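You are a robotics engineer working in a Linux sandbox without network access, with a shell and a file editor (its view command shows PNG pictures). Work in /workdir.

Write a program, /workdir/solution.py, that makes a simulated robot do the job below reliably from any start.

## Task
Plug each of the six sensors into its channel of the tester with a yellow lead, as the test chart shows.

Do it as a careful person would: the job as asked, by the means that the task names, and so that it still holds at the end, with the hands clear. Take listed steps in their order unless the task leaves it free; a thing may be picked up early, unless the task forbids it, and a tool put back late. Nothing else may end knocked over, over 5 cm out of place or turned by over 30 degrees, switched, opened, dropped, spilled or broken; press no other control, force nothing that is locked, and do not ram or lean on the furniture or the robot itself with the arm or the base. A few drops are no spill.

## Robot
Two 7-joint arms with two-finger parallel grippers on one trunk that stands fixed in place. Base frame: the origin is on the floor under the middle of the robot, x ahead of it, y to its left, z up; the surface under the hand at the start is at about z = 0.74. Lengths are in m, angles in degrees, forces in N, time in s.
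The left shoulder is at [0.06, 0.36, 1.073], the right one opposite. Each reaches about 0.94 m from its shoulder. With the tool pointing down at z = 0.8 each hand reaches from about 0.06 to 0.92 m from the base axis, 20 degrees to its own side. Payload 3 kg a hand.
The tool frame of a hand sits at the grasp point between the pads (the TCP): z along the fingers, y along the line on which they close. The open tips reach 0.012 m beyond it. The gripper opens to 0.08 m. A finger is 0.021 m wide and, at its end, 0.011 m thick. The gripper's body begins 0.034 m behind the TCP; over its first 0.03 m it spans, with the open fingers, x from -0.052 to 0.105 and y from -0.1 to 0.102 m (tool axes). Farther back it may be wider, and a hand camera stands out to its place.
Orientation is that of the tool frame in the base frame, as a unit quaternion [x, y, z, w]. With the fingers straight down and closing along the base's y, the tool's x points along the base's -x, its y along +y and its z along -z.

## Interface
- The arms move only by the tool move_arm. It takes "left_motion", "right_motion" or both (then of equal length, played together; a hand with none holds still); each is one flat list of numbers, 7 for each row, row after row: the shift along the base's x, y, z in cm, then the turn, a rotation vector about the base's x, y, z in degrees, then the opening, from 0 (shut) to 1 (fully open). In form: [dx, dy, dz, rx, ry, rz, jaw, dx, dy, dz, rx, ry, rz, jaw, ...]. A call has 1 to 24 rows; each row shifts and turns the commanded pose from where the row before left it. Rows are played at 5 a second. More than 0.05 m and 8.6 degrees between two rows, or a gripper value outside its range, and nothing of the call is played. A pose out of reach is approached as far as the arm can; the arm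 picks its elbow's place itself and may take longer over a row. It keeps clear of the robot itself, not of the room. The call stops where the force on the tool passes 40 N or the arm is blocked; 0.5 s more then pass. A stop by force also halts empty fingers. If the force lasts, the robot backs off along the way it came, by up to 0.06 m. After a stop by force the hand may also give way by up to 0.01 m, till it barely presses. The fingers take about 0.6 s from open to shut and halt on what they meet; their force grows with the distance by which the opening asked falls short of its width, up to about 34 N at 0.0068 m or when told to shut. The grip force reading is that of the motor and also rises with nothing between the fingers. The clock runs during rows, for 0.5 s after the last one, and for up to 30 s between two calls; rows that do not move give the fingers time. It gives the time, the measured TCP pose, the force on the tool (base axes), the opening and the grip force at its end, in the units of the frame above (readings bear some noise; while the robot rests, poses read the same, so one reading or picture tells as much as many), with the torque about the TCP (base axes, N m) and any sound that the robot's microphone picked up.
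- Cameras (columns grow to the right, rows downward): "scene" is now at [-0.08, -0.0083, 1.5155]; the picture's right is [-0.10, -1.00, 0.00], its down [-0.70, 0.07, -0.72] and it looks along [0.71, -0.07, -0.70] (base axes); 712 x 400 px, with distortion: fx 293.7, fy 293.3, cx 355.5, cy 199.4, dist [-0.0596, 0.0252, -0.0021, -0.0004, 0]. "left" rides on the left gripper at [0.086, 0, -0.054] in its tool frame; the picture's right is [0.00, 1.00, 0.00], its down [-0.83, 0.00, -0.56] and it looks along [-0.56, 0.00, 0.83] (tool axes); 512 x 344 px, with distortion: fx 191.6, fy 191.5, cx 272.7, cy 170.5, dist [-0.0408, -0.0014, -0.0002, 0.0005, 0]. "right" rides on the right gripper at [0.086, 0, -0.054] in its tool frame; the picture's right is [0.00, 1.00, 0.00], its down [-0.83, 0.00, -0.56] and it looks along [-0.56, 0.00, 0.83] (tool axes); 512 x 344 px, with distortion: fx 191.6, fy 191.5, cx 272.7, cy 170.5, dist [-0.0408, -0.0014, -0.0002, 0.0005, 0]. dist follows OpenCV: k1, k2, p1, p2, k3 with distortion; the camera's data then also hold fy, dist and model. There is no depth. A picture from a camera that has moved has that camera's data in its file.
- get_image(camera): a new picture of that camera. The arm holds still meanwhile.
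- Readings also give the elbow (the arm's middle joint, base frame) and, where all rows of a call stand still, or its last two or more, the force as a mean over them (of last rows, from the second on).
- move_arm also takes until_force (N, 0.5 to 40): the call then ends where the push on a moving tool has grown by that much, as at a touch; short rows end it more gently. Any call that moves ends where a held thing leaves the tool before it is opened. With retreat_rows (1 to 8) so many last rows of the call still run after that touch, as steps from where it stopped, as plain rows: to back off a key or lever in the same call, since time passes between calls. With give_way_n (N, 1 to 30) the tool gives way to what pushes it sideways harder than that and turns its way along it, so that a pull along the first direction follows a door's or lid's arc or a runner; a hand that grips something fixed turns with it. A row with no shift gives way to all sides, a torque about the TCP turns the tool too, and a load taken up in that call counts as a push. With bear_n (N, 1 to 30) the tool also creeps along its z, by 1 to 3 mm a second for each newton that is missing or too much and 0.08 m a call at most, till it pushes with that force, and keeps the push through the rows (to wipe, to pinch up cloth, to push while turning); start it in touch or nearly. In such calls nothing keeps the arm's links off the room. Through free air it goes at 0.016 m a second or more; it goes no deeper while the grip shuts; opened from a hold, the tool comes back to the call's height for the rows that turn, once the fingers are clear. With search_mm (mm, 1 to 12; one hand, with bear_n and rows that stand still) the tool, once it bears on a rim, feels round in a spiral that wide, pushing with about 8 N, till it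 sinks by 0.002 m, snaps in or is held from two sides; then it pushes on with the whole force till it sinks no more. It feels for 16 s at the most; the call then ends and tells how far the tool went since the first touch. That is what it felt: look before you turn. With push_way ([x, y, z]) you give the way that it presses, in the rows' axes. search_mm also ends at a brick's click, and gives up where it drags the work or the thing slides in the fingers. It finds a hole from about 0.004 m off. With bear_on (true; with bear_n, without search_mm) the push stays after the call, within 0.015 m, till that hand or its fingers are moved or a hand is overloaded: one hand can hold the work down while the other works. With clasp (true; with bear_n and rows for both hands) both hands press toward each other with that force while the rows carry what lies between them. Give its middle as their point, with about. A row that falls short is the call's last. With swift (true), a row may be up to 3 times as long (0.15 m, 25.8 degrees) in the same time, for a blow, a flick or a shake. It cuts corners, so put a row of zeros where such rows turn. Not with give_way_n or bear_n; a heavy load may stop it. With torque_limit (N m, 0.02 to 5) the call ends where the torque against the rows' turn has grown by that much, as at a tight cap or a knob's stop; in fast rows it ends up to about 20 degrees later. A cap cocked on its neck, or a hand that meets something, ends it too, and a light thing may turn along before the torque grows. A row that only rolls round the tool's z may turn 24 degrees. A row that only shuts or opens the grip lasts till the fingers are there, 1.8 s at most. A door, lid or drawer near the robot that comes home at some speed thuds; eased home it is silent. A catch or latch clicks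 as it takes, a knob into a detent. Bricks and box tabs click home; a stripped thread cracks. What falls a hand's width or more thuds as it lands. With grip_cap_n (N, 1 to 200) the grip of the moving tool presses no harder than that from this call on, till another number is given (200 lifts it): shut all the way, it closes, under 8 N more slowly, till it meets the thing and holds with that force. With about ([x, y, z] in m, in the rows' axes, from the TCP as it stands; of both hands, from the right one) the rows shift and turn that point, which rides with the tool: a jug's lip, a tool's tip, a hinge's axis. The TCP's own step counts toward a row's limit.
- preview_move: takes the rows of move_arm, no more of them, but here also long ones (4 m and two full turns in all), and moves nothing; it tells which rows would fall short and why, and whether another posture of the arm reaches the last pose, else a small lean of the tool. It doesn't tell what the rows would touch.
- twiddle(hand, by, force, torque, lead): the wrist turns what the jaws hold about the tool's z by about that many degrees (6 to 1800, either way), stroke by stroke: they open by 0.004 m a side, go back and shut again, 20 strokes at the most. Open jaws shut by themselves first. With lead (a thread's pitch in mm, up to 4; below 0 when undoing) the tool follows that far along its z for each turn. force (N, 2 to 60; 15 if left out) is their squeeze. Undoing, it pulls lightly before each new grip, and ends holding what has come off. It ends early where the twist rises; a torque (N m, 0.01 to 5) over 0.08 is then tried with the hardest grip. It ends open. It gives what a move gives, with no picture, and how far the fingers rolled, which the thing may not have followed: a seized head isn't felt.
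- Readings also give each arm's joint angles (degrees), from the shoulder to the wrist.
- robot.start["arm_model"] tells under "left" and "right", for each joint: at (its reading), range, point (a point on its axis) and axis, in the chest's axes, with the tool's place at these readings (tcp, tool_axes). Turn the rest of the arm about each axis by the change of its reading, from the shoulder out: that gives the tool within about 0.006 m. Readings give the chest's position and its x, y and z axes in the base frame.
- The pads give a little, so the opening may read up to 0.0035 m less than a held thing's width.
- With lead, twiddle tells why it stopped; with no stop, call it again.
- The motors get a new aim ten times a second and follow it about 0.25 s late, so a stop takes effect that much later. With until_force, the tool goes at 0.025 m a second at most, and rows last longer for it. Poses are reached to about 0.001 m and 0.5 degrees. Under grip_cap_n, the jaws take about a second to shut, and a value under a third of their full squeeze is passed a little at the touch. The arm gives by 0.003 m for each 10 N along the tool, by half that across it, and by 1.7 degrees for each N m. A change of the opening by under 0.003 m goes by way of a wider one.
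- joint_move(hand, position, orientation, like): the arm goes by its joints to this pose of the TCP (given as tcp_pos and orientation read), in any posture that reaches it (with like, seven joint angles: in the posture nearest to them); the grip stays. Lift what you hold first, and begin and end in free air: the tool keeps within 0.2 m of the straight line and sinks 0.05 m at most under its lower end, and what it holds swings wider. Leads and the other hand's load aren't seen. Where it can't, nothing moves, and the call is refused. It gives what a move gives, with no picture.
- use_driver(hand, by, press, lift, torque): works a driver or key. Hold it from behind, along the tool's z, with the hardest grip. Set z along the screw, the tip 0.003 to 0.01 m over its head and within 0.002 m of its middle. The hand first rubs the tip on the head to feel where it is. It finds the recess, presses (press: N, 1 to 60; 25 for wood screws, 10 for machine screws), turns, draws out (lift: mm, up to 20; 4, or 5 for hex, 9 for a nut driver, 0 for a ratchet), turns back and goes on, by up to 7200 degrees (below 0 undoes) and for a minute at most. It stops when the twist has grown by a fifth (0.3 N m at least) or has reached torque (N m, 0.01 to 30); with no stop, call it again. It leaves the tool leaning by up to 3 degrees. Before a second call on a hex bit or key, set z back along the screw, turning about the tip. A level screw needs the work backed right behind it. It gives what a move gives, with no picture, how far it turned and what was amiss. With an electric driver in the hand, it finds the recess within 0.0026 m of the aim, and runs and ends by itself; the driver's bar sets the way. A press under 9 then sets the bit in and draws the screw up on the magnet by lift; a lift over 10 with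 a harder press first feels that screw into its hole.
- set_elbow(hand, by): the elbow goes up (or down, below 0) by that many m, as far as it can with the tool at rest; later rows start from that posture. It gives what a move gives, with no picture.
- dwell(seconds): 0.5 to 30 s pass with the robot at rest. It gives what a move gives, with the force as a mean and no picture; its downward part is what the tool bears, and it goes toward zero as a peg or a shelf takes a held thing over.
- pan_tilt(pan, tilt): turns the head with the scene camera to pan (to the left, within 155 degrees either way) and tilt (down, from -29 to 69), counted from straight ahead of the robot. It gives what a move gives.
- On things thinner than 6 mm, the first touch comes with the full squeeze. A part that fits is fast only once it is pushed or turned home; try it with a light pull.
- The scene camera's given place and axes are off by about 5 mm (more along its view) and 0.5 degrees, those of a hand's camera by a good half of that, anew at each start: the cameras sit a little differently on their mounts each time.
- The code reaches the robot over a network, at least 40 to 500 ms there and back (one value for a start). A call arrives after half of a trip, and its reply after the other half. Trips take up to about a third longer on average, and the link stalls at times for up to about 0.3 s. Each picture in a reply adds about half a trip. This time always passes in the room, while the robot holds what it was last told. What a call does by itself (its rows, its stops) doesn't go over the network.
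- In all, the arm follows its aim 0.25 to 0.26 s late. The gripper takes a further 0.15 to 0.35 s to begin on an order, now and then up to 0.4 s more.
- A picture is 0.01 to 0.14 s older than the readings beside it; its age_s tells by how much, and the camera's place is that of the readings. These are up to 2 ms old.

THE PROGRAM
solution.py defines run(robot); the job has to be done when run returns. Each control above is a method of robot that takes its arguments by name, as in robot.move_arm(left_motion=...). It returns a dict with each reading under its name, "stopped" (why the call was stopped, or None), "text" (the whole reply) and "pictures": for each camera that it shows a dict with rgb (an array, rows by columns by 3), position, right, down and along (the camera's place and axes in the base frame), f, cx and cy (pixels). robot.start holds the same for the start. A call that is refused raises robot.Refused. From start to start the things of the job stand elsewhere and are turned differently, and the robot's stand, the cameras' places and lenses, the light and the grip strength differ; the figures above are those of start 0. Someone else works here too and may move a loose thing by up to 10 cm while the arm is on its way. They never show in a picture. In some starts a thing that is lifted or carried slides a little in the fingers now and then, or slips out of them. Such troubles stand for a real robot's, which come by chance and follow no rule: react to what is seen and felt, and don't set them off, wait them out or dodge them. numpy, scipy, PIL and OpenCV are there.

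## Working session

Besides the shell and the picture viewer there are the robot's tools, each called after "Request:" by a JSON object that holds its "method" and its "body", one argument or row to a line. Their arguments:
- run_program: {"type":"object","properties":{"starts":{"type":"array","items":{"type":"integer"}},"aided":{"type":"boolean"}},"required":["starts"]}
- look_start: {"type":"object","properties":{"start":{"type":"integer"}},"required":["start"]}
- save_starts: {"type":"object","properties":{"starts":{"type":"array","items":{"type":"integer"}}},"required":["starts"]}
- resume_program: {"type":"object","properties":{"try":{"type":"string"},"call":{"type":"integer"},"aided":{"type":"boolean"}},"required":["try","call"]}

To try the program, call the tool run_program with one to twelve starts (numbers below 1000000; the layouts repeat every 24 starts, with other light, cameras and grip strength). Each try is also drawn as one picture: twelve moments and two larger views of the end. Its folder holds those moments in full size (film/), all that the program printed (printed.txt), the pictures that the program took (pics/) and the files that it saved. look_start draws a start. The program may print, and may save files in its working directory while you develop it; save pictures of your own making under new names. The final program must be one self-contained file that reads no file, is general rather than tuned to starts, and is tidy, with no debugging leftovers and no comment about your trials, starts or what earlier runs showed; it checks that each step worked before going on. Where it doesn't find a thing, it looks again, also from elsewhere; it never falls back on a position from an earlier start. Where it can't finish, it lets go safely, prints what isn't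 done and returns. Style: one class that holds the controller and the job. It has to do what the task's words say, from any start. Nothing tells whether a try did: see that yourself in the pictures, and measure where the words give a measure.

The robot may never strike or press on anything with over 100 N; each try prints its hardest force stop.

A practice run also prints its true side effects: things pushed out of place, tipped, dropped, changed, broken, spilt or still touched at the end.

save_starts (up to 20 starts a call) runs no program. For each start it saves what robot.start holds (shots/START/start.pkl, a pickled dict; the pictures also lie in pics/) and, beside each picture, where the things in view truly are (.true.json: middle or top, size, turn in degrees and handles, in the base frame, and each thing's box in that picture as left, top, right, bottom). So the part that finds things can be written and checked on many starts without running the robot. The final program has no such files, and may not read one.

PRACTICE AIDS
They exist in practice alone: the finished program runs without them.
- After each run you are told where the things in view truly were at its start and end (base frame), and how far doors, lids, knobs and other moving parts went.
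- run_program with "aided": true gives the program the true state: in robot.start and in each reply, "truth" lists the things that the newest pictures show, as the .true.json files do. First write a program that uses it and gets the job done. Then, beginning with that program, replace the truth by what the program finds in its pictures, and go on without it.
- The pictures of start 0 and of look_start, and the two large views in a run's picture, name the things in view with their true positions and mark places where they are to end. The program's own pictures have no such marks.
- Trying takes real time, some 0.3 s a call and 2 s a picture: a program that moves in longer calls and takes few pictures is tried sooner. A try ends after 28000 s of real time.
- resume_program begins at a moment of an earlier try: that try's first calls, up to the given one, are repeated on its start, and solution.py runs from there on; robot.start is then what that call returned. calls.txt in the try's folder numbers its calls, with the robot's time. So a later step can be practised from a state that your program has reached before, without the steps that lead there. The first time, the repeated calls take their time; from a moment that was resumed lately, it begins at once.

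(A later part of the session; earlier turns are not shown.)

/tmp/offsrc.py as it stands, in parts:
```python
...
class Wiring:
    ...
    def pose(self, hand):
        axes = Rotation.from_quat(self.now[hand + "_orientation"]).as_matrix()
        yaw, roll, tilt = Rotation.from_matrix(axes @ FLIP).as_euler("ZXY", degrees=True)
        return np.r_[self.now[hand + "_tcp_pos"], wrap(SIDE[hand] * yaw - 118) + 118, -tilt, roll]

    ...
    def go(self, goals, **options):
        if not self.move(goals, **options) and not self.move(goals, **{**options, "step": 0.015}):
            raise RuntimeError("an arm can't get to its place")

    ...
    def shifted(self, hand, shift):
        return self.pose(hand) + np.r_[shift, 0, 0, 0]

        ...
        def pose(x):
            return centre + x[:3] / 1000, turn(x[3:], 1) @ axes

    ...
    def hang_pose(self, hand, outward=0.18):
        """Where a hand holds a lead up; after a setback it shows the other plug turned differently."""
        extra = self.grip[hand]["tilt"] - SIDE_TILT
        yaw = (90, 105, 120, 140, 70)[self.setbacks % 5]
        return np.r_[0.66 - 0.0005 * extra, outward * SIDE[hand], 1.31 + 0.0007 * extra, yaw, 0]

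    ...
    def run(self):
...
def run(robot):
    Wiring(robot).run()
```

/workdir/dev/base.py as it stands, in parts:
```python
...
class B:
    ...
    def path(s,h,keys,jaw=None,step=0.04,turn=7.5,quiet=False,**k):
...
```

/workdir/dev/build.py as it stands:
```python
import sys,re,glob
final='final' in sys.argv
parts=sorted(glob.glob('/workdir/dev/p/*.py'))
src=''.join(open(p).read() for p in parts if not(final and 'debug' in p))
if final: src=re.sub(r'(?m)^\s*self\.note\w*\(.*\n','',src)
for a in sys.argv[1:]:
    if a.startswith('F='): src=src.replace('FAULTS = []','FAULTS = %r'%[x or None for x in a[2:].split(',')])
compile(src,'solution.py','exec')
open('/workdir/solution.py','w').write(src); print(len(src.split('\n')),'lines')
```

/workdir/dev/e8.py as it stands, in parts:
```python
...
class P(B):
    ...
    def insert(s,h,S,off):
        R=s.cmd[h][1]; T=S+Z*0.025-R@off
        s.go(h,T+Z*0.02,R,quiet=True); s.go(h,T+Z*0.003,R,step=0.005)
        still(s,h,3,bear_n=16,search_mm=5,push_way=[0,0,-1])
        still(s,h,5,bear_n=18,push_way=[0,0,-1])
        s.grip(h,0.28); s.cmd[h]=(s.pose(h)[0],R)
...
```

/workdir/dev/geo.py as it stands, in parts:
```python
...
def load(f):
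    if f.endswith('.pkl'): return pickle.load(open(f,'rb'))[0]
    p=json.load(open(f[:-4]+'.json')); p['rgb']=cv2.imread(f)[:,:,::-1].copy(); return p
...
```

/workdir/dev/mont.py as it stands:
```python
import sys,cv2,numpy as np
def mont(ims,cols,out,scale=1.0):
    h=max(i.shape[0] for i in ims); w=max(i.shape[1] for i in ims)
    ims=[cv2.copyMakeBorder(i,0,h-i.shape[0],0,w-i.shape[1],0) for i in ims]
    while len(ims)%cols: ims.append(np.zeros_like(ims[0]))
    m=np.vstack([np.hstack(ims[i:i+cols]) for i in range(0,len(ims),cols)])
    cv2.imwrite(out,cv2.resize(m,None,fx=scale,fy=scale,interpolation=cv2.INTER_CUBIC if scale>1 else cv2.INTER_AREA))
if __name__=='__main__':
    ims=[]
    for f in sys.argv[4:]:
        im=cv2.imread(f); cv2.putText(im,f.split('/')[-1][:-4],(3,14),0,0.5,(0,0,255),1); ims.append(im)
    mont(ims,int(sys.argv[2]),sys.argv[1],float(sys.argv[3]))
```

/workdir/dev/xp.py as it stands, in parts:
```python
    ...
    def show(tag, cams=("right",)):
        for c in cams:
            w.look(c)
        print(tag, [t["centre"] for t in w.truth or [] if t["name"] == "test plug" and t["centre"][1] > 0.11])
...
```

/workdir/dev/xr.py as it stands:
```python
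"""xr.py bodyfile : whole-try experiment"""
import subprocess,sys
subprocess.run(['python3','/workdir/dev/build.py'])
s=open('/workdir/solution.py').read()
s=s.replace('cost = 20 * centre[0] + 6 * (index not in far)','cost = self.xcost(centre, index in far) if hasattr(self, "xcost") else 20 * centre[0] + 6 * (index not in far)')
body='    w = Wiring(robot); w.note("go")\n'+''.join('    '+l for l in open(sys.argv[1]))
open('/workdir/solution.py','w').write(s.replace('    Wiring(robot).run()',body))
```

View /workdir/v/a.png

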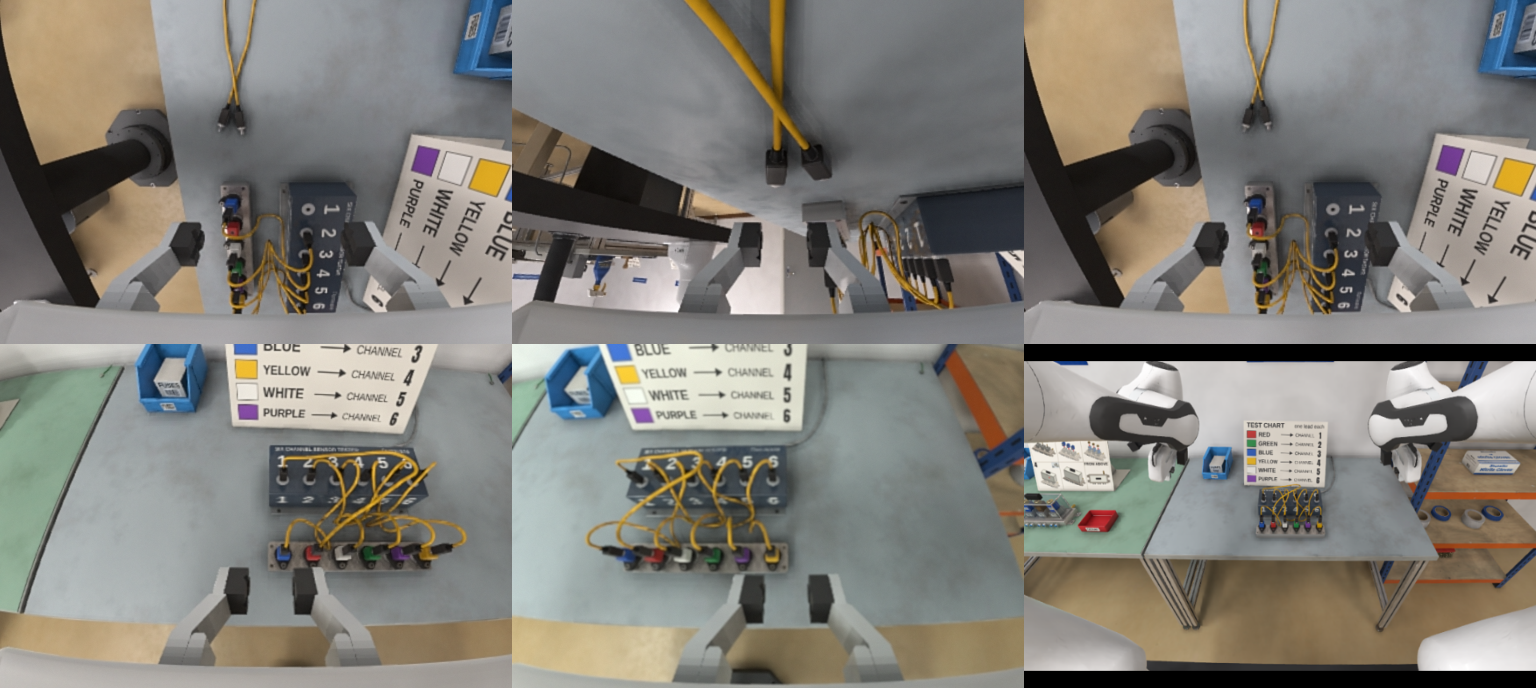

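```bash
cd /workdir/dev; cp -r p p_042; cat > x6.txt <<'E'
w.free_run = lambda *a: 0
w.run()
E
python3 xr.py x6.txt
```

```text
1207 lines
```

Request:
{"method": "run_program", "body": {
  "starts": [2526,2550,2574,2598,2622,2646,2670,2527,2551,2575],
  "aided": true
}}

```text
start 2526: the program ran to its end; ended at 1678 s after 618 calls; force stops 0; side effects: none; picture: runs/043_start2526/film.png
truly, at the start (base frame, m): test lead middle [0.602, 0.345, 0.743]; test plug middle [0.585, 0.226, 0.747], turned 100.0 degrees; test plug middle [0.633, 0.229, 0.747], turned 79.0 degrees; test lead middle [0.762, 0.313, 0.744]; test plug middle [0.681, 0.225, 0.747], turned 140.0 degrees; test plug middle [0.722, 0.2, 0.747], turned 177.0 degrees; test lead middle [0.788, 0.322, 0.746]; test plug middle [0.766, 0.198, 0.747], turned 88.0 degrees; test plug middle [0.812, 0.213, 0.747], turned 111.0 degrees; test lead middle [0.571, -0.4, 0.743]; test plug middle [0.61, -0.287, 0.747], turned -97.0 degrees; test plug middle [0.651, -0.311, 0.747], turned -126.0 degrees; test lead middle [0.689, -0.343, 0.743]; test plug middle [0.698, -0.224, 0.747], turned -100.0 degrees; test plug middle [0.744, -0.237, 0.747], turned -119.0 degrees; test lead middle [0.835, -0.395, 0.743]
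truly, at the end (base frame, m): test lead middle [0.714, 0.037, 0.813]; test plug middle [0.65, 0.09, 0.817], turned -90.0 degrees; test plug middle [0.78, -0.006, 0.817], turned -91.0 degrees; test lead middle [0.774, 0.393, 0.752]; test plug middle [0.738, 0.513, 0.749], turned -76.0 degrees; test plug middle [0.681, 0.357, 0.751], turned -157.0 degrees; test lead middle [0.685, -0.328, 0.747]; test plug middle [0.671, -0.256, 0.755], turned -30.0 degrees; test plug middle [0.762, -0.382, 0.751], turned 141.0 degrees; test lead middle [0.719, -0.098, 0.812]; test plug middle [0.65, -0.15, 0.817], turned 91.0 degrees; test plug middle [0.78, -0.054, 0.817], turned 91.0 degrees; test lead middle [0.718, -0.038, 0.815]; test plug middle [0.651, -0.006, 0.817], turned 90.0 degrees; test plug middle [0.78, -0.101, 0.818], turned 91.0 degrees; test lead middle [0.835, -0.395, 0.743]
486 !! setback a second lead came up with the held one
535 !! setback a second lead came up with the held one
558 !! setback something is in the way of the fingers
625 !! setback a second lead came up with the held one
667 !! setback a second lead came up with the held one
684 !! setback the plug isn't where it was
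768 !! setback a second lead came up with the held one
810 !! setback a second lead came up with the held one
838 !! setback something is in the way of the fingers
940 !! setback a second lead came up with the held one
983 !! setback a second lead came up with the held one
1059 !! setback a second lead came up with the held one
1102 !! setback a second lead came up with the held one
1176 !! setback a second lead came up with the held one
1220 !! setback a second lead came up with the held one
1242 !! setback something is in the way of the fingers
1467 !! setback a plug doesn't go in
1541 !! setback the hanging plug wasn't caught
1578 !! setback the hanging plug wasn't caught
1614 !! setback the hanging plug wasn't caught
1641 !! setback the hanging plug wasn't caught
Stopped: the hanging plug wasn't caught
Not connected, counted from the left: sensors 2 4 5

start 2550: the program ran to its end; ended at 753 s after 362 calls; force stops 0; side effects: none; picture: runs/043_start2550/film.png
truly, at the start (base frame, m): test lead middle [0.602, 0.345, 0.743]; test plug middle [0.585, 0.226, 0.747], turned 100.0 degrees; test plug middle [0.633, 0.229, 0.747], turned 79.0 degrees; test lead middle [0.762, 0.313, 0.744]; test plug middle [0.681, 0.225, 0.747], turned 140.0 degrees; test plug middle [0.722, 0.2, 0.747], turned 177.0 degrees; test lead middle [0.788, 0.322, 0.746]; test plug middle [0.766, 0.198, 0.747], turned 88.0 degrees; test plug middle [0.812, 0.213, 0.747], turned 111.0 degrees; test lead middle [0.571, -0.4, 0.743]; test plug middle [0.61, -0.287, 0.747], turned -97.0 degrees; test plug middle [0.651, -0.311, 0.747], turned -126.0 degrees; test lead middle [0.689, -0.343, 0.743]; test plug middle [0.698, -0.224, 0.747], turned -100.0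 degrees; test plug middle [0.744, -0.237, 0.747], turned -119.0 degrees; test lead middle [0.835, -0.395, 0.743]
truly, at the end (base frame, m): test lead middle [0.705, 0.026, 0.822]; test plug middle [0.65, 0.09, 0.817], turned -90.0 degrees; test plug middle [0.78, -0.006, 0.817], turned -91.0 degrees; test lead middle [0.719, -0.029, 0.82]; test plug middle [0.651, -0.054, 0.817], turned -90.0 degrees; test plug middle [0.78, 0.042, 0.817], turned -92.0 degrees; test lead middle [0.731, -0.001, 0.878]; test plug middle [0.78, 0.09, 0.817], turned -92.0 degrees; test plug middle [0.65, 0.042, 0.817], turned -90.0 degrees; test lead middle [0.718, -0.098, 0.812]; test plug middle [0.65, -0.15, 0.817], turned 90.0 degrees; test plug middle [0.78, -0.054, 0.817], turned 92.0 degrees; test lead middle [0.72, -0.038, 0.816]; test plug middle [0.65, -0.006, 0.817], turned 90.0 degrees; test plug middle [0.78, -0.102, 0.817], turned 89.0 degrees; test lead middle [0.719, -0.103, 0.814]
All six sensors are connected.

start 2574: the program ran to its end; ended at 1370 s after 545 calls; force stops 0; side effects: none; picture: runs/043_start2574/film.png
truly, at the start (base frame, m): test lead middle [0.602, 0.345, 0.743]; test plug middle [0.585, 0.226, 0.747], turned 100.0 degrees; test plug middle [0.633, 0.229, 0.747], turned 79.0 degrees; test lead middle [0.762, 0.313, 0.744]; test plug middle [0.681, 0.225, 0.747], turned 140.0 degrees; test plug middle [0.722, 0.2, 0.747], turned 177.0 degrees; test lead middle [0.788, 0.322, 0.746]; test plug middle [0.766, 0.198, 0.747], turned 88.0 degrees; test plug middle [0.812, 0.213, 0.747], turned 111.0 degrees; test lead middle [0.571, -0.4, 0.743]; test plug middle [0.61, -0.287, 0.747], turned -97.0 degrees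; test plug middle [0.651, -0.311, 0.747], turned -126.0 degrees; test lead middle [0.689, -0.343, 0.743]; test plug middle [0.698, -0.224, 0.747], turned -100.0 degrees; test plug middle [0.744, -0.237, 0.747], turned -119.0 degrees; test lead middle [0.835, -0.395, 0.743]
truly, at the end (base frame, m): test lead middle [0.717, 0.037, 0.813]; test plug middle [0.65, 0.09, 0.817], turned -90.0 degrees; test lead middle [0.808, 0.295, 0.762]; test plug middle [0.789, 0.376, 0.752], turned 100.0 degrees; test plug middle [0.692, 0.203, 0.754], turned -79.0 degrees; test lead middle [0.77, 0.257, 0.756]; test plug middle [0.742, 0.374, 0.747], turned -10.0 degrees; test plug middle [0.816, 0.287, 0.751], turned -83.0 degrees; test lead middle [0.719, -0.096, 0.812]; test plug middle [0.651, -0.15, 0.817], turned 90.0 degrees; test lead middle [0.72, -0.037, 0.814]; test plug middle [0.651, -0.006, 0.818], turned 90.0 degrees; test plug middle [0.78, -0.102, 0.817], turned 91.0 degrees; test lead middle [0.835, -0.395, 0.743]; test plug middle [0.844, -0.276, 0.747], turned -100.0 degrees; test plug middle [0.89, -0.289, 0.747], turned -119.0 degrees
465 !! setback a second lead came up with the held one
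511 !! setback a second lead came up with the held one
581 !! setback a second lead came up with the held one
623 !! setback a second lead came up with the held one
638 !! setback the plug isn't where it was
655 !! setback the plug isn't where it was
731 !! setback a second lead came up with the held one
774 !! setback a second lead came up with the held one
857 !! setback a second lead came up with the held one
898 !! setback a second lead came up with the held one
927 !! setback the fingers didn't get the plug
959 !! setback something is in the way of the fingers
991 !! setback something is in the way of the fingers
1063 !! setback a second lead came up with the held one
1111 !! setback a second lead came up with the held one
1126 !! setback the plug isn't where it was
1156 !! setback the fingers didn't get the plug
1223 !! setback a second lead came up with the held one
1265 !! setback a second lead came up with the held one
1324 !! setback a second lead came up with the held one
1364 !! setback a second lead came up with the held one
Stopped: a second lead came up with the held one
Not connected, counted from the left: sensors 2 4 5

start 2598: the program ran to its end; ended at 794 s after 371 calls; force stops 0; side effects: none; picture: runs/043_start2598/film.png
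truly, at the start (base frame, m): test lead middle [0.602, 0.345, 0.743]; test plug middle [0.585, 0.226, 0.747], turned 100.0 degrees; test plug middle [0.633, 0.229, 0.747], turned 79.0 degrees; test lead middle [0.762, 0.313, 0.744]; test plug middle [0.681, 0.225, 0.747], turned 140.0 degrees; test plug middle [0.722, 0.2, 0.747], turned 177.0 degrees; test lead middle [0.788, 0.322, 0.746]; test plug middle [0.766, 0.198, 0.747], turned 88.0 degrees; test plug middle [0.812, 0.213, 0.747], turned 111.0 degrees; test lead middle [0.571, -0.4, 0.743]; test plug middle [0.61, -0.287, 0.747], turned -97.0 degrees; test plug middle [0.651, -0.311, 0.747], turned -126.0 degrees; test lead middle [0.689, -0.343, 0.743]; test plug middle [0.698, -0.224, 0.747], turned -100.0 degrees; test plug middle [0.744, -0.237, 0.747], turned -119.0 degrees; test lead middle [0.835, -0.395, 0.743]
truly, at the end (base frame, m): test lead middle [0.704, 0.028, 0.823]; test plug middle [0.65, 0.09, 0.817], turned -90.0 degrees; test plug middle [0.78, -0.006, 0.817], turned -92.0 degrees; test lead middle [0.719, -0.031, 0.821]; test plug middle [0.65, -0.054, 0.817], turned -90.0 degrees; test plug middle [0.78, 0.042, 0.817], turned -91.0 degrees; test lead middle [0.731, -0.001, 0.877]; test plug middle [0.78, 0.09, 0.817], turned -92.0 degrees; test plug middle [0.651, 0.042, 0.817], turned -90.0 degrees; test lead middle [0.719, -0.099, 0.812]; test plug middle [0.65, -0.15, 0.817], turned 90.0 degrees; test plug middle [0.78, -0.054, 0.817], turned 91.0 degrees; test lead middle [0.72, -0.037, 0.815]; test plug middle [0.65, -0.006, 0.817], turned 90.0 degrees; test plug middle [0.78, -0.102, 0.817], turned 90.0 degrees; test lead middle [0.719, -0.103, 0.814]
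All six sensors are connected.

start 2622: the program ran to its end; ended at 1179 s after 551 calls; force stops 0; side effects: none; picture: runs/043_start2622/film.png
truly, at the start (base frame, m): test lead middle [0.602, 0.345, 0.743]; test plug middle [0.585, 0.226, 0.747], turned 100.0 degrees; test plug middle [0.633, 0.229, 0.747], turned 79.0 degrees; test lead middle [0.762, 0.313, 0.744]; test plug middle [0.681, 0.225, 0.747], turned 140.0 degrees; test plug middle [0.722, 0.2, 0.747], turned 177.0 degrees; test lead middle [0.788, 0.322, 0.746]; test plug middle [0.766, 0.198, 0.747], turned 88.0 degrees; test plug middle [0.812, 0.213, 0.747], turned 111.0 degrees; test lead middle [0.571, -0.4, 0.743]; test plug middle [0.61, -0.287, 0.747], turned -97.0 degrees; test plug middle [0.651, -0.311, 0.747], turned -126.0 degrees; test lead middle [0.689, -0.343, 0.743]; test plug middle [0.698, -0.224, 0.747], turned -100.0 degrees; test plug middle [0.744, -0.237, 0.747], turned -119.0 degrees; test lead middle [0.835, -0.395, 0.743]
truly, at the end (base frame, m): test lead middle [0.718, 0.038, 0.813]; test plug middle [0.65, 0.09, 0.817], turned -90.0 degrees; test plug middle [0.78, -0.006, 0.817], turned -90.0 degrees; test lead middle [0.681, 0.016, 0.854]; test plug middle [0.78, 0.09, 0.817], turned -91.0 degrees; test plug middle [0.651, 0.042, 0.817], turned 180.0 degrees; test lead middle [0.727, -0.046, 0.91]; test plug middle [0.78, 0.042, 0.817], turned 88.0 degrees; test plug middle [0.65, -0.054, 0.817], turned 180.0 degrees; test lead middle [0.718, -0.098, 0.812]; test plug middle [0.65, -0.15, 0.817], turned 90.0 degrees; test plug middle [0.78, -0.054, 0.817], turned 90.0 degrees; test lead middle [0.719, -0.039, 0.816]; test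 plug middle [0.65, -0.006, 0.817], turned 90.0 degrees; test plug middle [0.78, -0.102, 0.817], turned 90.0 degrees; test lead middle [0.718, -0.103, 0.815]
432 !! setback a second lead came up with the held one
479 !! setback a second lead came up with the held one
588 !! setback a second lead came up with the held one
854 !! setback the hanging plug wasn't caught
886 !! setback the hanging plug wasn't caught
920 !! setback the hanging plug wasn't caught
955 !! setback the hanging plug wasn't caught
986 !! setback the hanging plug wasn't caught
1024 !! setback the hanging plug wasn't caught
All six sensors are connected.

start 2646: the program ran to its end; ended at 1205 s after 502 calls; force stops 0; side effects: none; picture: runs/043_start2646/film.png
truly, at the start (base frame, m): test lead middle [0.602, 0.345, 0.743]; test plug middle [0.585, 0.226, 0.747], turned 100.0 degrees; test plug middle [0.633, 0.229, 0.747], turned 79.0 degrees; test lead middle [0.762, 0.313, 0.744]; test plug middle [0.681, 0.225, 0.747], turned 140.0 degrees; test plug middle [0.722, 0.2, 0.747], turned 177.0 degrees; test lead middle [0.788, 0.322, 0.746]; test plug middle [0.766, 0.198, 0.747], turned 88.0 degrees; test plug middle [0.812, 0.213, 0.747], turned 111.0 degrees; test lead middle [0.571, -0.4, 0.743]; test plug middle [0.61, -0.287, 0.747], turned -97.0 degrees; test plug middle [0.651, -0.311, 0.747], turned -126.0 degrees; test lead middle [0.689, -0.343, 0.743]; test plug middle [0.698, -0.224, 0.747], turned -100.0 degrees; test plug middle [0.744, -0.237, 0.747], turned -119.0 degrees; test lead middle [0.835, -0.395, 0.743]
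truly, at the end (base frame, m): test lead middle [0.719, 0.036, 0.813]; test plug middle [0.65, 0.09, 0.817], turned -90.0 degrees; test plug middle [0.78, -0.007, 0.818], turned -91.0 degrees; test lead middle [0.732, 0.002, 0.856]; test plug middle [0.65, 0.042, 0.817], turned -90.0 degrees; test plug middle [0.78, 0.09, 0.817], turned -1.0 degrees; test lead middle [0.741, -0.072, 0.849]; test plug middle [0.78, 0.041, 0.817], turned -90.0 degrees; test plug middle [0.65, -0.054, 0.817], turned 0.0 degrees; test lead middle [0.718, -0.098, 0.812]; test plug middle [0.65, -0.15, 0.817], turned 90.0 degrees; test plug middle [0.78, -0.053, 0.817], turned 90.0 degrees; test lead middle [0.72, -0.039, 0.813]; test plug middle [0.651, -0.006, 0.818], turned 91.0 degrees; test plug middle [0.78, -0.102, 0.817], turned 91.0 degrees; test lead middle [0.72, -0.102, 0.816]
480 !! setback a second lead came up with the held one
522 !! setback a second lead came up with the held one
593 !! setback a second lead came up with the held one
636 !! setback a second lead came up with the held one
714 !! setback a second lead came up with the held one
769 !! setback a second lead came up with the held one
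842 !! setback a second lead came up with the held one
All six sensors are connected.

start 2670: the program ran to its end; ended at 1388 s after 564 calls; force stops 0; side effects: none; picture: runs/043_start2670/film.png
truly, at the start (base frame, m): test lead middle [0.602, 0.345, 0.743]; test plug middle [0.585, 0.226, 0.747], turned 100.0 degrees; test plug middle [0.633, 0.229, 0.747], turned 79.0 degrees; test lead middle [0.762, 0.313, 0.744]; test plug middle [0.681, 0.225, 0.747], turned 140.0 degrees; test plug middle [0.722, 0.2, 0.747], turned 177.0 degrees; test lead middle [0.788, 0.322, 0.746]; test plug middle [0.766, 0.198, 0.747], turned 88.0 degrees; test plug middle [0.812, 0.213, 0.747], turned 111.0 degrees; test lead middle [0.571, -0.4, 0.743]; test plug middle [0.61, -0.287, 0.747], turned -97.0 degrees; test plug middle [0.651, -0.311, 0.747], turned -126.0 degrees; test lead middle [0.689, -0.343, 0.743]; test plug middle [0.698, -0.224, 0.747], turned -100.0 degrees; test plug middle [0.744, -0.237, 0.747], turned -119.0 degrees; test lead middle [0.835, -0.395, 0.743]
truly, at the end (base frame, m): test lead middle [0.719, 0.036, 0.813]; test plug middle [0.651, 0.09, 0.818], turned -90.0 degrees; test plug middle [0.78, -0.006, 0.817], turned -90.0 degrees; test lead middle [0.672, 0.294, 0.752]; test plug middle [0.666, 0.189, 0.751], turned 147.0 degrees; test plug middle [0.752, 0.359, 0.755], turned 91.0 degrees; test lead middle [0.697, 0.329, 0.751]; test plug middle [0.727, 0.229, 0.748], turned -27.0 degrees; test plug middle [0.64, 0.269, 0.749], turned 83.0 degrees; test lead middle [0.719, -0.096, 0.813]; test plug middle [0.65, -0.15, 0.817], turned 90.0 degrees; test plug middle [0.78, -0.053, 0.818], turned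 91.0 degrees; test lead middle [0.72, -0.038, 0.815]; test plug middle [0.651, -0.006, 0.818], turned 90.0 degrees; test plug middle [0.78, -0.102, 0.817], turned 92.0 degrees; test lead middle [0.835, -0.395, 0.743]
450 !! setback a second lead came up with the held one
490 !! setback a second lead came up with the held one
568 !! setback a second lead came up with the held one
623 !! setback a second lead came up with the held one
648 !! setback the fingers didn't get the plug
677 !! setback the fingers didn't get the plug
700 !! setback something is in the way of the fingers
770 !! setback a second lead came up with the held one
811 !! setback a second lead came up with the held one
834 !! setback something is in the way of the fingers
865 !! setback something is in the way of the fingers
897 !! setback something is in the way of the fingers
960 !! setback a second lead came up with the held one
1002 !! setback a second lead came up with the held one
1023 !! setback the plug isn't where it was
1104 !! setback a second lead came up with the held one
1146 !! setback a second lead came up with the held one
1174 !! setback something is in the way of the fingers
1242 !! setback a second lead came up with the held one
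1289 !! setback a second lead came up with the held one
1366 !! setback a second lead came up with the held one
Stopped: a second lead came up with the held one
Not connected, counted from the left: sensors 2 4 5

start 2527: the program ran to its end; ended at 925 s after 410 calls; force stops 0; side effects: none; picture: runs/043_start2527/film.png
truly, at the start (base frame, m): test lead middle [0.624, 0.328, 0.743]; test plug middle [0.614, 0.209, 0.747], turned 89.0 degrees; test plug middle [0.662, 0.215, 0.747], turned 96.0 degrees; test lead middle [0.639, 0.243, 0.744]; test plug middle [0.684, 0.132, 0.747], turned 81.0 degrees; test plug middle [0.724, 0.158, 0.747], turned 23.0 degrees; test lead middle [0.79, 0.32, 0.743]; test plug middle [0.767, 0.202, 0.747], turned 97.0 degrees; test plug middle [0.815, 0.203, 0.747], turned 76.0 degrees; test lead middle [0.648, -0.411, 0.743]; test plug middle [0.616, -0.296, 0.747], turned -80.0 degrees; test plug middle [0.664, -0.293, 0.747], turned -99.0 degrees; test lead middle [0.732, -0.341, 0.743]; test plug middle [0.699, -0.226, 0.747], turned -80.0 degrees; test plug middle [0.747, -0.223, 0.747], turned -99.0 degrees; test lead middle [0.871, -0.334, 0.743]
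truly, at the end (base frame, m): test lead middle [0.731, 0.007, 0.887]; test plug middle [0.65, 0.042, 0.817], turned 89.0 degrees; test plug middle [0.78, 0.091, 0.817], turned 89.0 degrees; test lead middle [0.714, 0.029, 0.812]; test plug middle [0.65, 0.09, 0.817], turned -89.0 degrees; test plug middle [0.78, -0.006, 0.817], turned -91.0 degrees; test lead middle [0.72, -0.025, 0.816]; test plug middle [0.65, -0.054, 0.817], turned -90.0 degrees; test plug middle [0.78, 0.042, 0.817], turned -91.0 degrees; test lead middle [0.719, -0.1, 0.812]; test plug middle [0.65, -0.15, 0.817], turned 89.0 degrees; test plug middle [0.78, -0.054, 0.817], turned 91.0 degrees; test lead middle [0.72, -0.037, 0.814]; test plug middle [0.65, -0.006, 0.817], turned 91.0 degrees; test plug middle [0.78, -0.102, 0.817], turned 91.0 degrees; test lead middle [0.717, -0.102, 0.814]
241 !! setback a second lead came up with the held one
726 !! setback something is in the way of the fingers
758 !! setback something is in the way of the fingers
All six sensors are connected.

start 2551: the program ran to its end; ended at 812 s after 390 calls; force stops 0; side effects: none; picture: runs/043_start2551/film.png
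truly, at the start (base frame, m): test lead middle [0.624, 0.328, 0.743]; test plug middle [0.614, 0.209, 0.747], turned 89.0 degrees; test plug middle [0.662, 0.215, 0.747], turned 96.0 degrees; test lead middle [0.639, 0.243, 0.744]; test plug middle [0.684, 0.132, 0.747], turned 81.0 degrees; test plug middle [0.724, 0.158, 0.747], turned 23.0 degrees; test lead middle [0.79, 0.32, 0.743]; test plug middle [0.767, 0.202, 0.747], turned 97.0 degrees; test plug middle [0.815, 0.203, 0.747], turned 76.0 degrees; test lead middle [0.648, -0.411, 0.743]; test plug middle [0.616, -0.296, 0.747], turned -80.0 degrees; test plug middle [0.664, -0.293, 0.747], turned -99.0 degrees; test lead middle [0.732, -0.341, 0.743]; test plug middle [0.699, -0.226, 0.747], turned -80.0 degrees; test plug middle [0.747, -0.223, 0.747], turned -99.0 degrees; test lead middle [0.871, -0.334, 0.743]
truly, at the end (base frame, m): test lead middle [0.72, 0.039, 0.815]; test plug middle [0.78, 0.09, 0.817], turned 89.0 degrees; test plug middle [0.65, 0.042, 0.817], turned 90.0 degrees; test lead middle [0.717, 0.035, 0.813]; test plug middle [0.65, 0.09, 0.817], turned -90.0 degrees; test plug middle [0.78, -0.006, 0.817], turned -91.0 degrees; test lead middle [0.72, -0.026, 0.816]; test plug middle [0.65, -0.054, 0.817], turned -90.0 degrees; test plug middle [0.78, 0.042, 0.817], turned -92.0 degrees; test lead middle [0.719, -0.098, 0.812]; test plug middle [0.65, -0.15, 0.817], turned 90.0 degrees; test plug middle [0.78, -0.054, 0.817], turned 91.0 degrees; test lead middle [0.72, -0.038, 0.814]; test plug middle [0.65, -0.006, 0.817], turned 90.0 degrees; test plug middle [0.78, -0.102, 0.817], turned 90.0 degrees; test lead middle [0.718, -0.103, 0.814]
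665 !! setback something is in the way of the fingers
682 !! setback something is in the way of the fingers
All six sensors are connected.

start 2575: the program ran to its end; ended at 999 s after 394 calls; force stops 0; side effects: none; picture: runs/043_start2575/film.png
truly, at the start (base frame, m): test lead middle [0.624, 0.328, 0.743]; test plug middle [0.614, 0.209, 0.747], turned 89.0 degrees; test plug middle [0.662, 0.215, 0.747], turned 96.0 degrees; test lead middle [0.639, 0.243, 0.744]; test plug middle [0.684, 0.132, 0.747], turned 81.0 degrees; test plug middle [0.724, 0.158, 0.747], turned 23.0 degrees; test lead middle [0.79, 0.32, 0.743]; test plug middle [0.767, 0.202, 0.747], turned 97.0 degrees; test plug middle [0.815, 0.203, 0.747], turned 76.0 degrees; test lead middle [0.648, -0.411, 0.743]; test plug middle [0.616, -0.296, 0.747], turned -80.0 degrees; test plug middle [0.664, -0.293, 0.747], turned -99.0 degrees; test lead middle [0.732, -0.341, 0.743]; test plug middle [0.699, -0.226, 0.747], turned -80.0 degrees; test plug middle [0.747, -0.223, 0.747], turned -99.0 degrees; test lead middle [0.871, -0.334, 0.743]
truly, at the end (base frame, m): test lead middle [0.732, 0.002, 0.882]; test plug middle [0.65, 0.042, 0.817], turned 90.0 degrees; test plug middle [0.781, 0.089, 0.818], turned 87.0 degrees; test lead middle [0.716, 0.029, 0.812]; test plug middle [0.651, 0.089, 0.818], turned -90.0 degrees; test plug middle [0.78, -0.007, 0.817], turned -91.0 degrees; test lead middle [0.72, -0.027, 0.815]; test plug middle [0.65, -0.054, 0.817], turned -91.0 degrees; test plug middle [0.78, 0.042, 0.817], turned -92.0 degrees; test lead middle [0.719, -0.1, 0.812]; test plug middle [0.65, -0.15, 0.817], turned 90.0 degrees;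 test plug middle [0.78, -0.054, 0.817], turned 92.0 degrees; test lead middle [0.72, -0.036, 0.815]; test plug middle [0.65, -0.006, 0.817], turned 90.0 degrees; test plug middle [0.78, -0.101, 0.818], turned 91.0 degrees; test lead middle [0.721, -0.102, 0.814]
258 !! setback a second lead came up with the held one
800 !! setback something is in the way of the fingers
All six sensors are connected.
```

```bash
cd /workdir; python3 - <<'E'
import pickle,cv2,sys,re,numpy as np
sys.path.insert(0,'dev')
from mont import mont
ims=[]
for r in ('043_start2526','043_start2574','043_start2670'):
    L=open(f'runs/{r}/log.txt').read().split('\n')
    ns=[(float(l.split()[0]),int(re.search(r'pic (\d+)',L[i-1])[1])) for i,l in enumerate(L) if ' plans ' in l and 'pic' in L[i-1] and 'left' in L[i-1]]
    ns=ns[1:]
    for t,n in [ns[0],ns[1],ns[3],ns[6]]:
        im=pickle.load(open(f'runs/{r}/p{n:03d}.pkl','rb'))[0]['rgb'][:,:,::-1][0:230,130:430].copy(); im=cv2.resize(im,None,fx=1.3,fy=1.3,interpolation=cv2.INTER_CUBIC); cv2.putText(im,f'{r[-4:]} {t:.0f}',(3,14),0,0.5,(0,0,255),1); ims.append(im)
mont(ims,4,'v/a.png',1.0)
E
```

```text
(no output)
```

View /workdir/v/a.png

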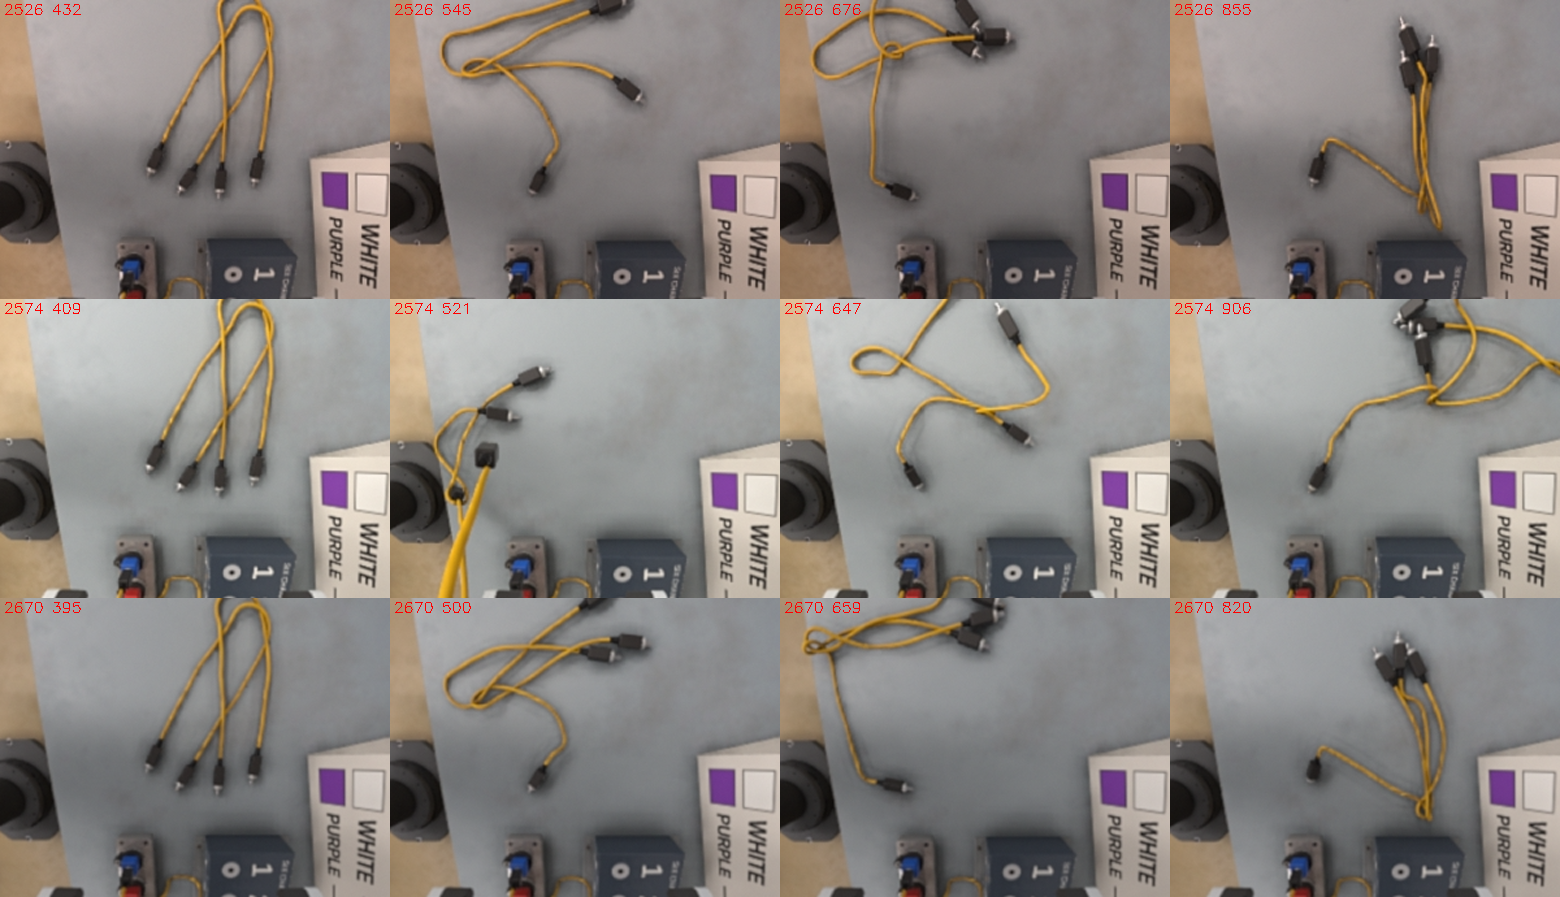

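```bash
cd /workdir; for d in runs/030_* runs/032_* runs/036_*; do echo "== $d"; cut -c1-90 $d/printed.txt | grep -v "^truly" | tr '\n' ';' | cut -c1-700; echo; done; grep -n "def catch" -A32 runs/032_start2070/solution.py | head -50; grep -n "def lay_down" -A16 runs/032_start2070/solution.py; cat dev/x1.txt; cat dev/xp.py
```

```text
== runs/030_start2118
All six sensors are connected.;

== runs/030_start2119
245 !! setback a second lead came up with the held one;508 !! setback something is in the way of the fingers;530 !! setback something is in the way of the fingers;809 !! setback no lead lies within reach;834 !! setback no lead lies within reach;860 !! setback no lead lies within reach;885 !! setback no lead lies within reach;911 !! setback no lead lies within reach;938 !! setback no lead lies within reach;965 !! setback no lead lies within reach;992 !! setback no lead lies within reach;1019 !! setback no lead lies within reach;1046 !! setback no lead lies within reach;1073 !! setback no lead lies within reach;1101 !! setback no lead lies within reach;1127 !! setback no lead lies within reach

== runs/030_start2142
711 !! setback something is in the way of the fingers;732 !! setback something is in the way of the fingers;758 !! setback something is in the way of the fingers;All six sensors are connected.;

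== runs/030_start2143
227 !! setback a second lead came up with the held one;529 !! setback a second lead came up with the held one;603 !! setback a second lead came up with the held one;625 !! setback the plug isn't where it was;680 !! setback the hanging plug wasn't caught;732 !! setback a second lead came up with the held one;806 !! setback a second lead came up with the held one;856 !! setback the hanging plug wasn't caught;881 !! setback the hanging plug wasn't caught;906 !! setback the hanging plug wasn't caught;930 !! setback the hanging plug wasn't caught;967 !! setback the hanging plug wasn't caught;1004 !! setback the hanging plug wasn't caught;1027 !! setback the hanging plug wasn't caught;Stopped: the

== runs/030_start2166
691 !! setback the hanging plug wasn't caught;724 !! setback the hanging plug wasn't caught;All six sensors are connected.;

== runs/030_start2167
678 !! setback something is in the way of the fingers;699 !! setback something is in the way of the fingers;All six sensors are connected.;

== runs/032_start2046
0 p12 [0.97, 0.98, 0.99] v6- v12- tipv12- h8- x8- v14-;

== runs/032_start2070
0 p12 [0.97, 0.98, 0.99] v6- v12- tipv12- h8- x8- v14-;

== runs/032_start2071

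== runs/032_start2095
0 p12 [0.81, 0.82, 0.93] v6+;

== runs/032_start2119
0 p12 [0.82, 0.83, 0.93] v6+;

== runs/032_start2143
0 p12 [0.81, 0.82, 0.93] v6+;

== runs/036_start2070
112 !! setback a second lead came up with the held one;152 !! setback a second lead came up with the held one;466 !! setback the hanging plug wasn't caught;498 !! setback the hanging plug wasn't caught;522 !! setback the hanging plug wasn't caught;548 !! setback the hanging plug wasn't caught;595 !! setback the plug isn't where it was;663 !! setback the hanging plug wasn't caught;686 !! setback the hanging plug wasn't caught;712 !! setback the hanging plug wasn't caught;738 !! setback the hanging plug wasn't caught;780 !! setback the plug isn't where it was;794 !! setback the plug isn't where it was;809 !! setback the plug isn't where it was;823 !! setback the plug isn't where it was;837 !! 

885:    def catch(self, hand, tilt):
886-        """Takes the plug that hangs from the other hand, coming from the front."""
887-        holder = OTHER[hand]
888-        side = SIDE[holder]
889-        expected = np.r_[self.pose(holder)[:2], HANG_HEIGHT] + 0.07 * heading(side * self.pose(holder)[3])
890-        for place in ((0.53, 0.2, 0.98), (0.5, 0.25, 1.0), (0.5, 0.14, 0.96)):
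891-            if np.linalg.norm(self.pose(hand)[:3] - np.multiply(place, (1, side, 1))) > 0.01:
892-                self.go({hand: (place[0], place[1] * side, place[2], 0, FRONT_TILT)})
893-            seen = self.watch_hanging(hand, expected)
894-            if seen:
895-                break
896-        else:
897-            raise RuntimeError("the hanging plug wasn't found")
898-        view, spot = seen
899-        self.go({hand: np.r_[spot + (-0.075, -0.09 * side, 0.005), 0, FRONT_TILT]})
900-        near = self.look(hand)
901-        centre, axes, fit = self.locate_hanging([view, near], spot)
902-        self.note("hanging", centre, wrap(bearing(axes[:, 0]), 90), fit, axes[:, 2])
903-        tangled = self.tangled(near, centre)
904-        if fit > 0.6 and not tangled:
905-            yaw = np.clip(wrap(SIDE[hand] * bearing(axes[:, 0]) + 11.5, 90) - 11.5, -35, 12)
906-            self.go({hand: self.catch_pose(hand, centre, axes[:, 2], yaw, tilt, 0.055)[0]})
907-            front = self.look(hand)
908-            centre, axes, fit = self.locate_hanging([near, front], centre)
909-            self.note("hanging", centre, wrap(bearing(axes[:, 0]), 90), fit, axes[:, 2])
910-            tangled = self.tangled(front, centre)
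911-            pose, tip, upright = self.catch_pose(hand, centre, axes[:, 2], yaw, tilt, 0.005)
912-            if fit > 0.78 and not tangled and 53 < upright < 88:
913-                self.go({hand: pose}, step=0.015)
914-                if self.shut_on_plug(hand, tip, upright):
915-                    self.note_held(hand)
916-                    return
917-            self.let_go(hand)
--
924:    def catch_pose(hand, centre, pin, yaw, tilt, short):
925-        """The pose so far short of a hanging plug, its pin's end once the fingers have squared it, and its upright tilt."""
926-        approach = heading(SIDE[hand] * yaw)
927-        lean = np.degrees(np.arctan2(pin @ approach, -pin[2]))
928-        swing = turn(np.cross(approach, Z), lean)
929-        tilt = np.clip(tilt + lean, tilt, 92)
930-        return np.r_[centre + swing @ (GRIP_HEIGHT * Z - short * approach), yaw, tilt, 0], centre - swing @ (PLUG_HALF * Z), tilt - lean
931-
932-    def let_go(self, hand):
933-        self.set_jaw(hand, 0.048)
934-        self.go({hand: self.shifted(hand, -0.08 * heading(SIDE[hand] * self.pose(hand)[3]))}, step=0.025)
935-
936-    def swap(self):
937-        """With a plug in each hand, lowers the upper hand and raises the lower one to its own side."""
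938-        first, second = self.upper, OTHER[self.upper]
939-        side = SIDE[first]
860:    def lay_down(self, hand):
861-        """Lays the hanging lead out on the table on this hand's side, to be taken by another plug next time."""
862-        self.park(OTHER[hand])
863-        tilt = min(self.grip[hand]["tilt"] - 90, 0)
864-        self.move({hand: np.r_[self.beside(hand, 0.01, 0.35, 1.25), 65, 0]}, step=0.03)
865-        self.move({hand: np.r_[self.beside(hand, 0.04, 0.36, 1.05), 65, 0]}, step=0.02)
866-        self.move({hand: np.r_[self.beside(hand, -0.04, 0.24, TABLE + 0.06), 65, tilt]}, step=0.02)
867-        self.move({hand: self.shifted(hand, -0.042 * Z)}, step=0.005, until_force=6)
868-        self.missed += [self.pose(hand)[:3] * (1, 1, 0) + TABLE * Z] * 3
869-        self.set_jaw(hand, 0.03)
870-
871-    def watch_hanging(self, hand, expected):
872-        """Waits till the hanging plug is still; returns a view of it and where that shows it."""
873-        spots = []
874-        for seconds in (5, *(1.5, 1.9, 2.3) * 7):
875-            self.take_reply(self.robot.dwell(seconds=seconds))
876-            view = self.look(hand)
w.grip["left"]["tries"] = 1
w.connect(2, 6)
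w.connect(1, 9)
w.connect(0, 7)
print(w.seated)
"""usage: xp.py bodyfile ; builds an experiment that starts from a resumed moment with the left hand holding a lead"""
import subprocess,sys,pickle,numpy as np
subprocess.run(['python3','/workdir/dev/build.py'])
s=open('/workdir/solution.py').read()
pk=pickle.load(open(sys.argv[2] if len(sys.argv)>2 else '/workdir/runs/030_start2119/p025.pkl','rb'))
pre='''    w = Wiring(robot); w.note("go")
    w.sockets = np.array(%r); w.seat = {k: np.array(v) for k, v in %r.items()}; w.table_colour = {k: np.array(v) for k, v in %r.items()}
    w.board = (np.array([0.95, 0, 0.9]), np.eye(3), (0.03, 0.2, 0.2))
    w.jaw = {"left": 0.0, "right": 0.6}; w.upper = "left"
    w.grip["left"] = {"tip": np.array([-0.023, 0, 0.0255]), "tilt": 59.0, "true": True, "tries": 0}
    def show(tag, cams=("right",)):
        for c in cams:
            w.look(c)
        print(tag, [t["centre"] for t in w.truth or [] if t["name"] == "test plug" and t["centre"][1] > 0.11])
''' % (pk[5].round(5).tolist(), {k:v.round(4).tolist() for k,v in pk[3].items()}, {k:np.round(v,2).tolist() for k,v in pk[4].items()})
body=''.join('    '+l for l in open(sys.argv[1]))
open('/workdir/solution.py','w').write(s.replace('    Wiring(robot).run()',pre+body))
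```

```bash
cd /workdir; grep -v "moved\|>>" runs/032_start2070/log.txt | tail -22 | cut -c1-150; sed -n '26,40p' runs/040_start2046/calls.txt | cut -c1-170; tail -32 runs/032_start2070/solution.py | cut -c1-200
```

```text
 364.2 plans [(1.3, array([0.7411, 0.2523]), 0.9, array([ 41., -31.,   0.]), True), (4.0, array([0.7124, 0.2745]), 0.56, array([123., -31.,   0.]), Tr
 364.2 preview every row is in reach
 370.7   pic 29 left []
 370.7 relook [-0.0016 -0.0013  0.    ] 0.6677291276900575
 374.8 down [-0. -0.  0.] [ 0.001   0.0006  0.0035 -0.0475  0.276  -0.1137] [1.0, 0.8, 0.7]
 376.9 shut left 0.0124 35.3
 390.1   pic 30 right [([0.623, 0.23, 0.939], -60.0, 17), ([0.66, 0.178, 1.295], 179.0, 59)]
 390.1 STATE [0.94, 1.3] [[0.606, 0.362, 0.745], [0.64, 0.228, 1.149], [0.575, 0.321, 0.745]]
 425.6   pic 31 left []
 425.6 plans [(3.6, array([0.6921, 0.2678]), 0.85, array([150., -31.,   0.]), True), (5.6, array([0.6913, 0.1946]), 0.88, array([226., -31.,   0.]), T
 425.6 preview every row is in reach
 432.4   pic 32 left []
 432.4 relook [-0.0001  0.0003  0.    ] 0.8160658876673534
 435.8 down [ 0. -0. -0.] [ 0.002  -0.0013  0.0086 -0.0246 -0.1481  0.0873] [0.6, 0.2, 0.1]
 435.8 err something is in the way of the fingers
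 445.7   pic 33 left []
 445.7 plans [(4.7, array([0.6923, 0.268 ]), 0.87, array([149., -31.,   0.]), True), (4.8, array([0.6491, 0.26  ]), 0.94, array([163., -31.,   0.]), T
 445.7 preview every row is in reach
 452.3   pic 34 left []
 452.3 relook [-0.0001  0.0001  0.    ] 0.7863810098698207
 455.7 down [ 0. -0.  0.] [ 0.0003 -0.0005  0.0077 -0.1903 -0.0472  0.0194] [-0.5, -1.0, 1.6]
 455.7 err something is in the way of the fingers
26 56.0 s move_arm
27 57.9 s move_arm
28 58.0 s get_image
29 59.8 s move_arm
30 62.0 s move_arm
31 63.6 s move_arm
32 64.4 s move_arm
33 65.7 s move_arm
34 68.9 s move_arm
35 74.0 s move_arm
36 79.2 s move_arm
37 84.3 s move_arm
38 88.6 s move_arm
39 95.2 s dwell
40 101.9 s dwell
        yield "v14", lambda: shake((0, 3, 14), 10)

    for cycle in range(CYCLES):
        try:
            w.missed.clear()
            if not w.pick("left", 2):
                print("none"); break
            w.jaw["right"] = 0.6
            w.go({"left": w.hang_pose("left", 0.29), "right": (0.45, -0.12, 1.02, 0, 75)}, step=0.035, least=18)
            w.go({"left": w.hang_pose("left"), "right": (0.47, 0.2, 1.0, 0, 75)}, least=18)
            hooked, up = state()
            if hooked:
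                first, out = w.npic - 1, []
                for name, remedy in remedies():
                    remedy()
                    hooked, now = state()
                    out.append(name + ("-" if hooked else "+"))
                    if not hooked: break
                print(cycle, "p%d" % first, up[:-1], *out)
            w.park("right")
            x, y, yaw = rng.uniform(0.64, 0.76), rng.uniform(0.17, 0.24), rng.uniform(60, 120)
            w.move({"left": (0.7, 0.2, 1.2, yaw, 0)}, step=0.03)
            w.move({"left": (0.7 + rng.uniform(-0.06, 0.06), 0.17, 1.07, yaw, 0)}, step=0.02)
            w.move({"left": (x, 0.36, 0.9, yaw, -20)}, step=0.02)
            w.move({"left": (x, y, 0.8, yaw, -31)}, step=0.02)
            w.move({"left": w.shifted("left", -0.042 * Z)}, step=0.005, until_force=6)
            w.set_jaw("left", 0.03)
        except RuntimeError as e:
            w.note("err", e)
            if w.grip["left"]: w.set_jaw("left", 0.03)
        w.xcost = lambda c, far: rng.uniform(0, 8)
```

```bash
cd /workdir/dev; cat > x7.txt <<'E'
w.go({"right": (0.52, 0.04, 0.95, -45, 85)})
p = w.pose("left")
w.go({"left": w.shifted("left", 0.03 * Z)}, step=0.015)
a = w.pose("left"); b = np.r_[p[:3] + (0, 0.05, 0.2), p[3], 0, 0]; c = np.r_[w.hang_pose("left", 0.29), 0]
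for q in [a + s * (b - a) for s in (0.33, 0.66, 1)] + [b + s * (c - b) for s in (0.15, 0.3, 0.45, 0.6, 0.8, 1)]:
    w.go({"left": q}, step=0.02); show("%.2f" % q[2])
E
python3 xp.py x7.txt ../runs/040_start2046/p011.pkl
```

```text
1207 lines
```

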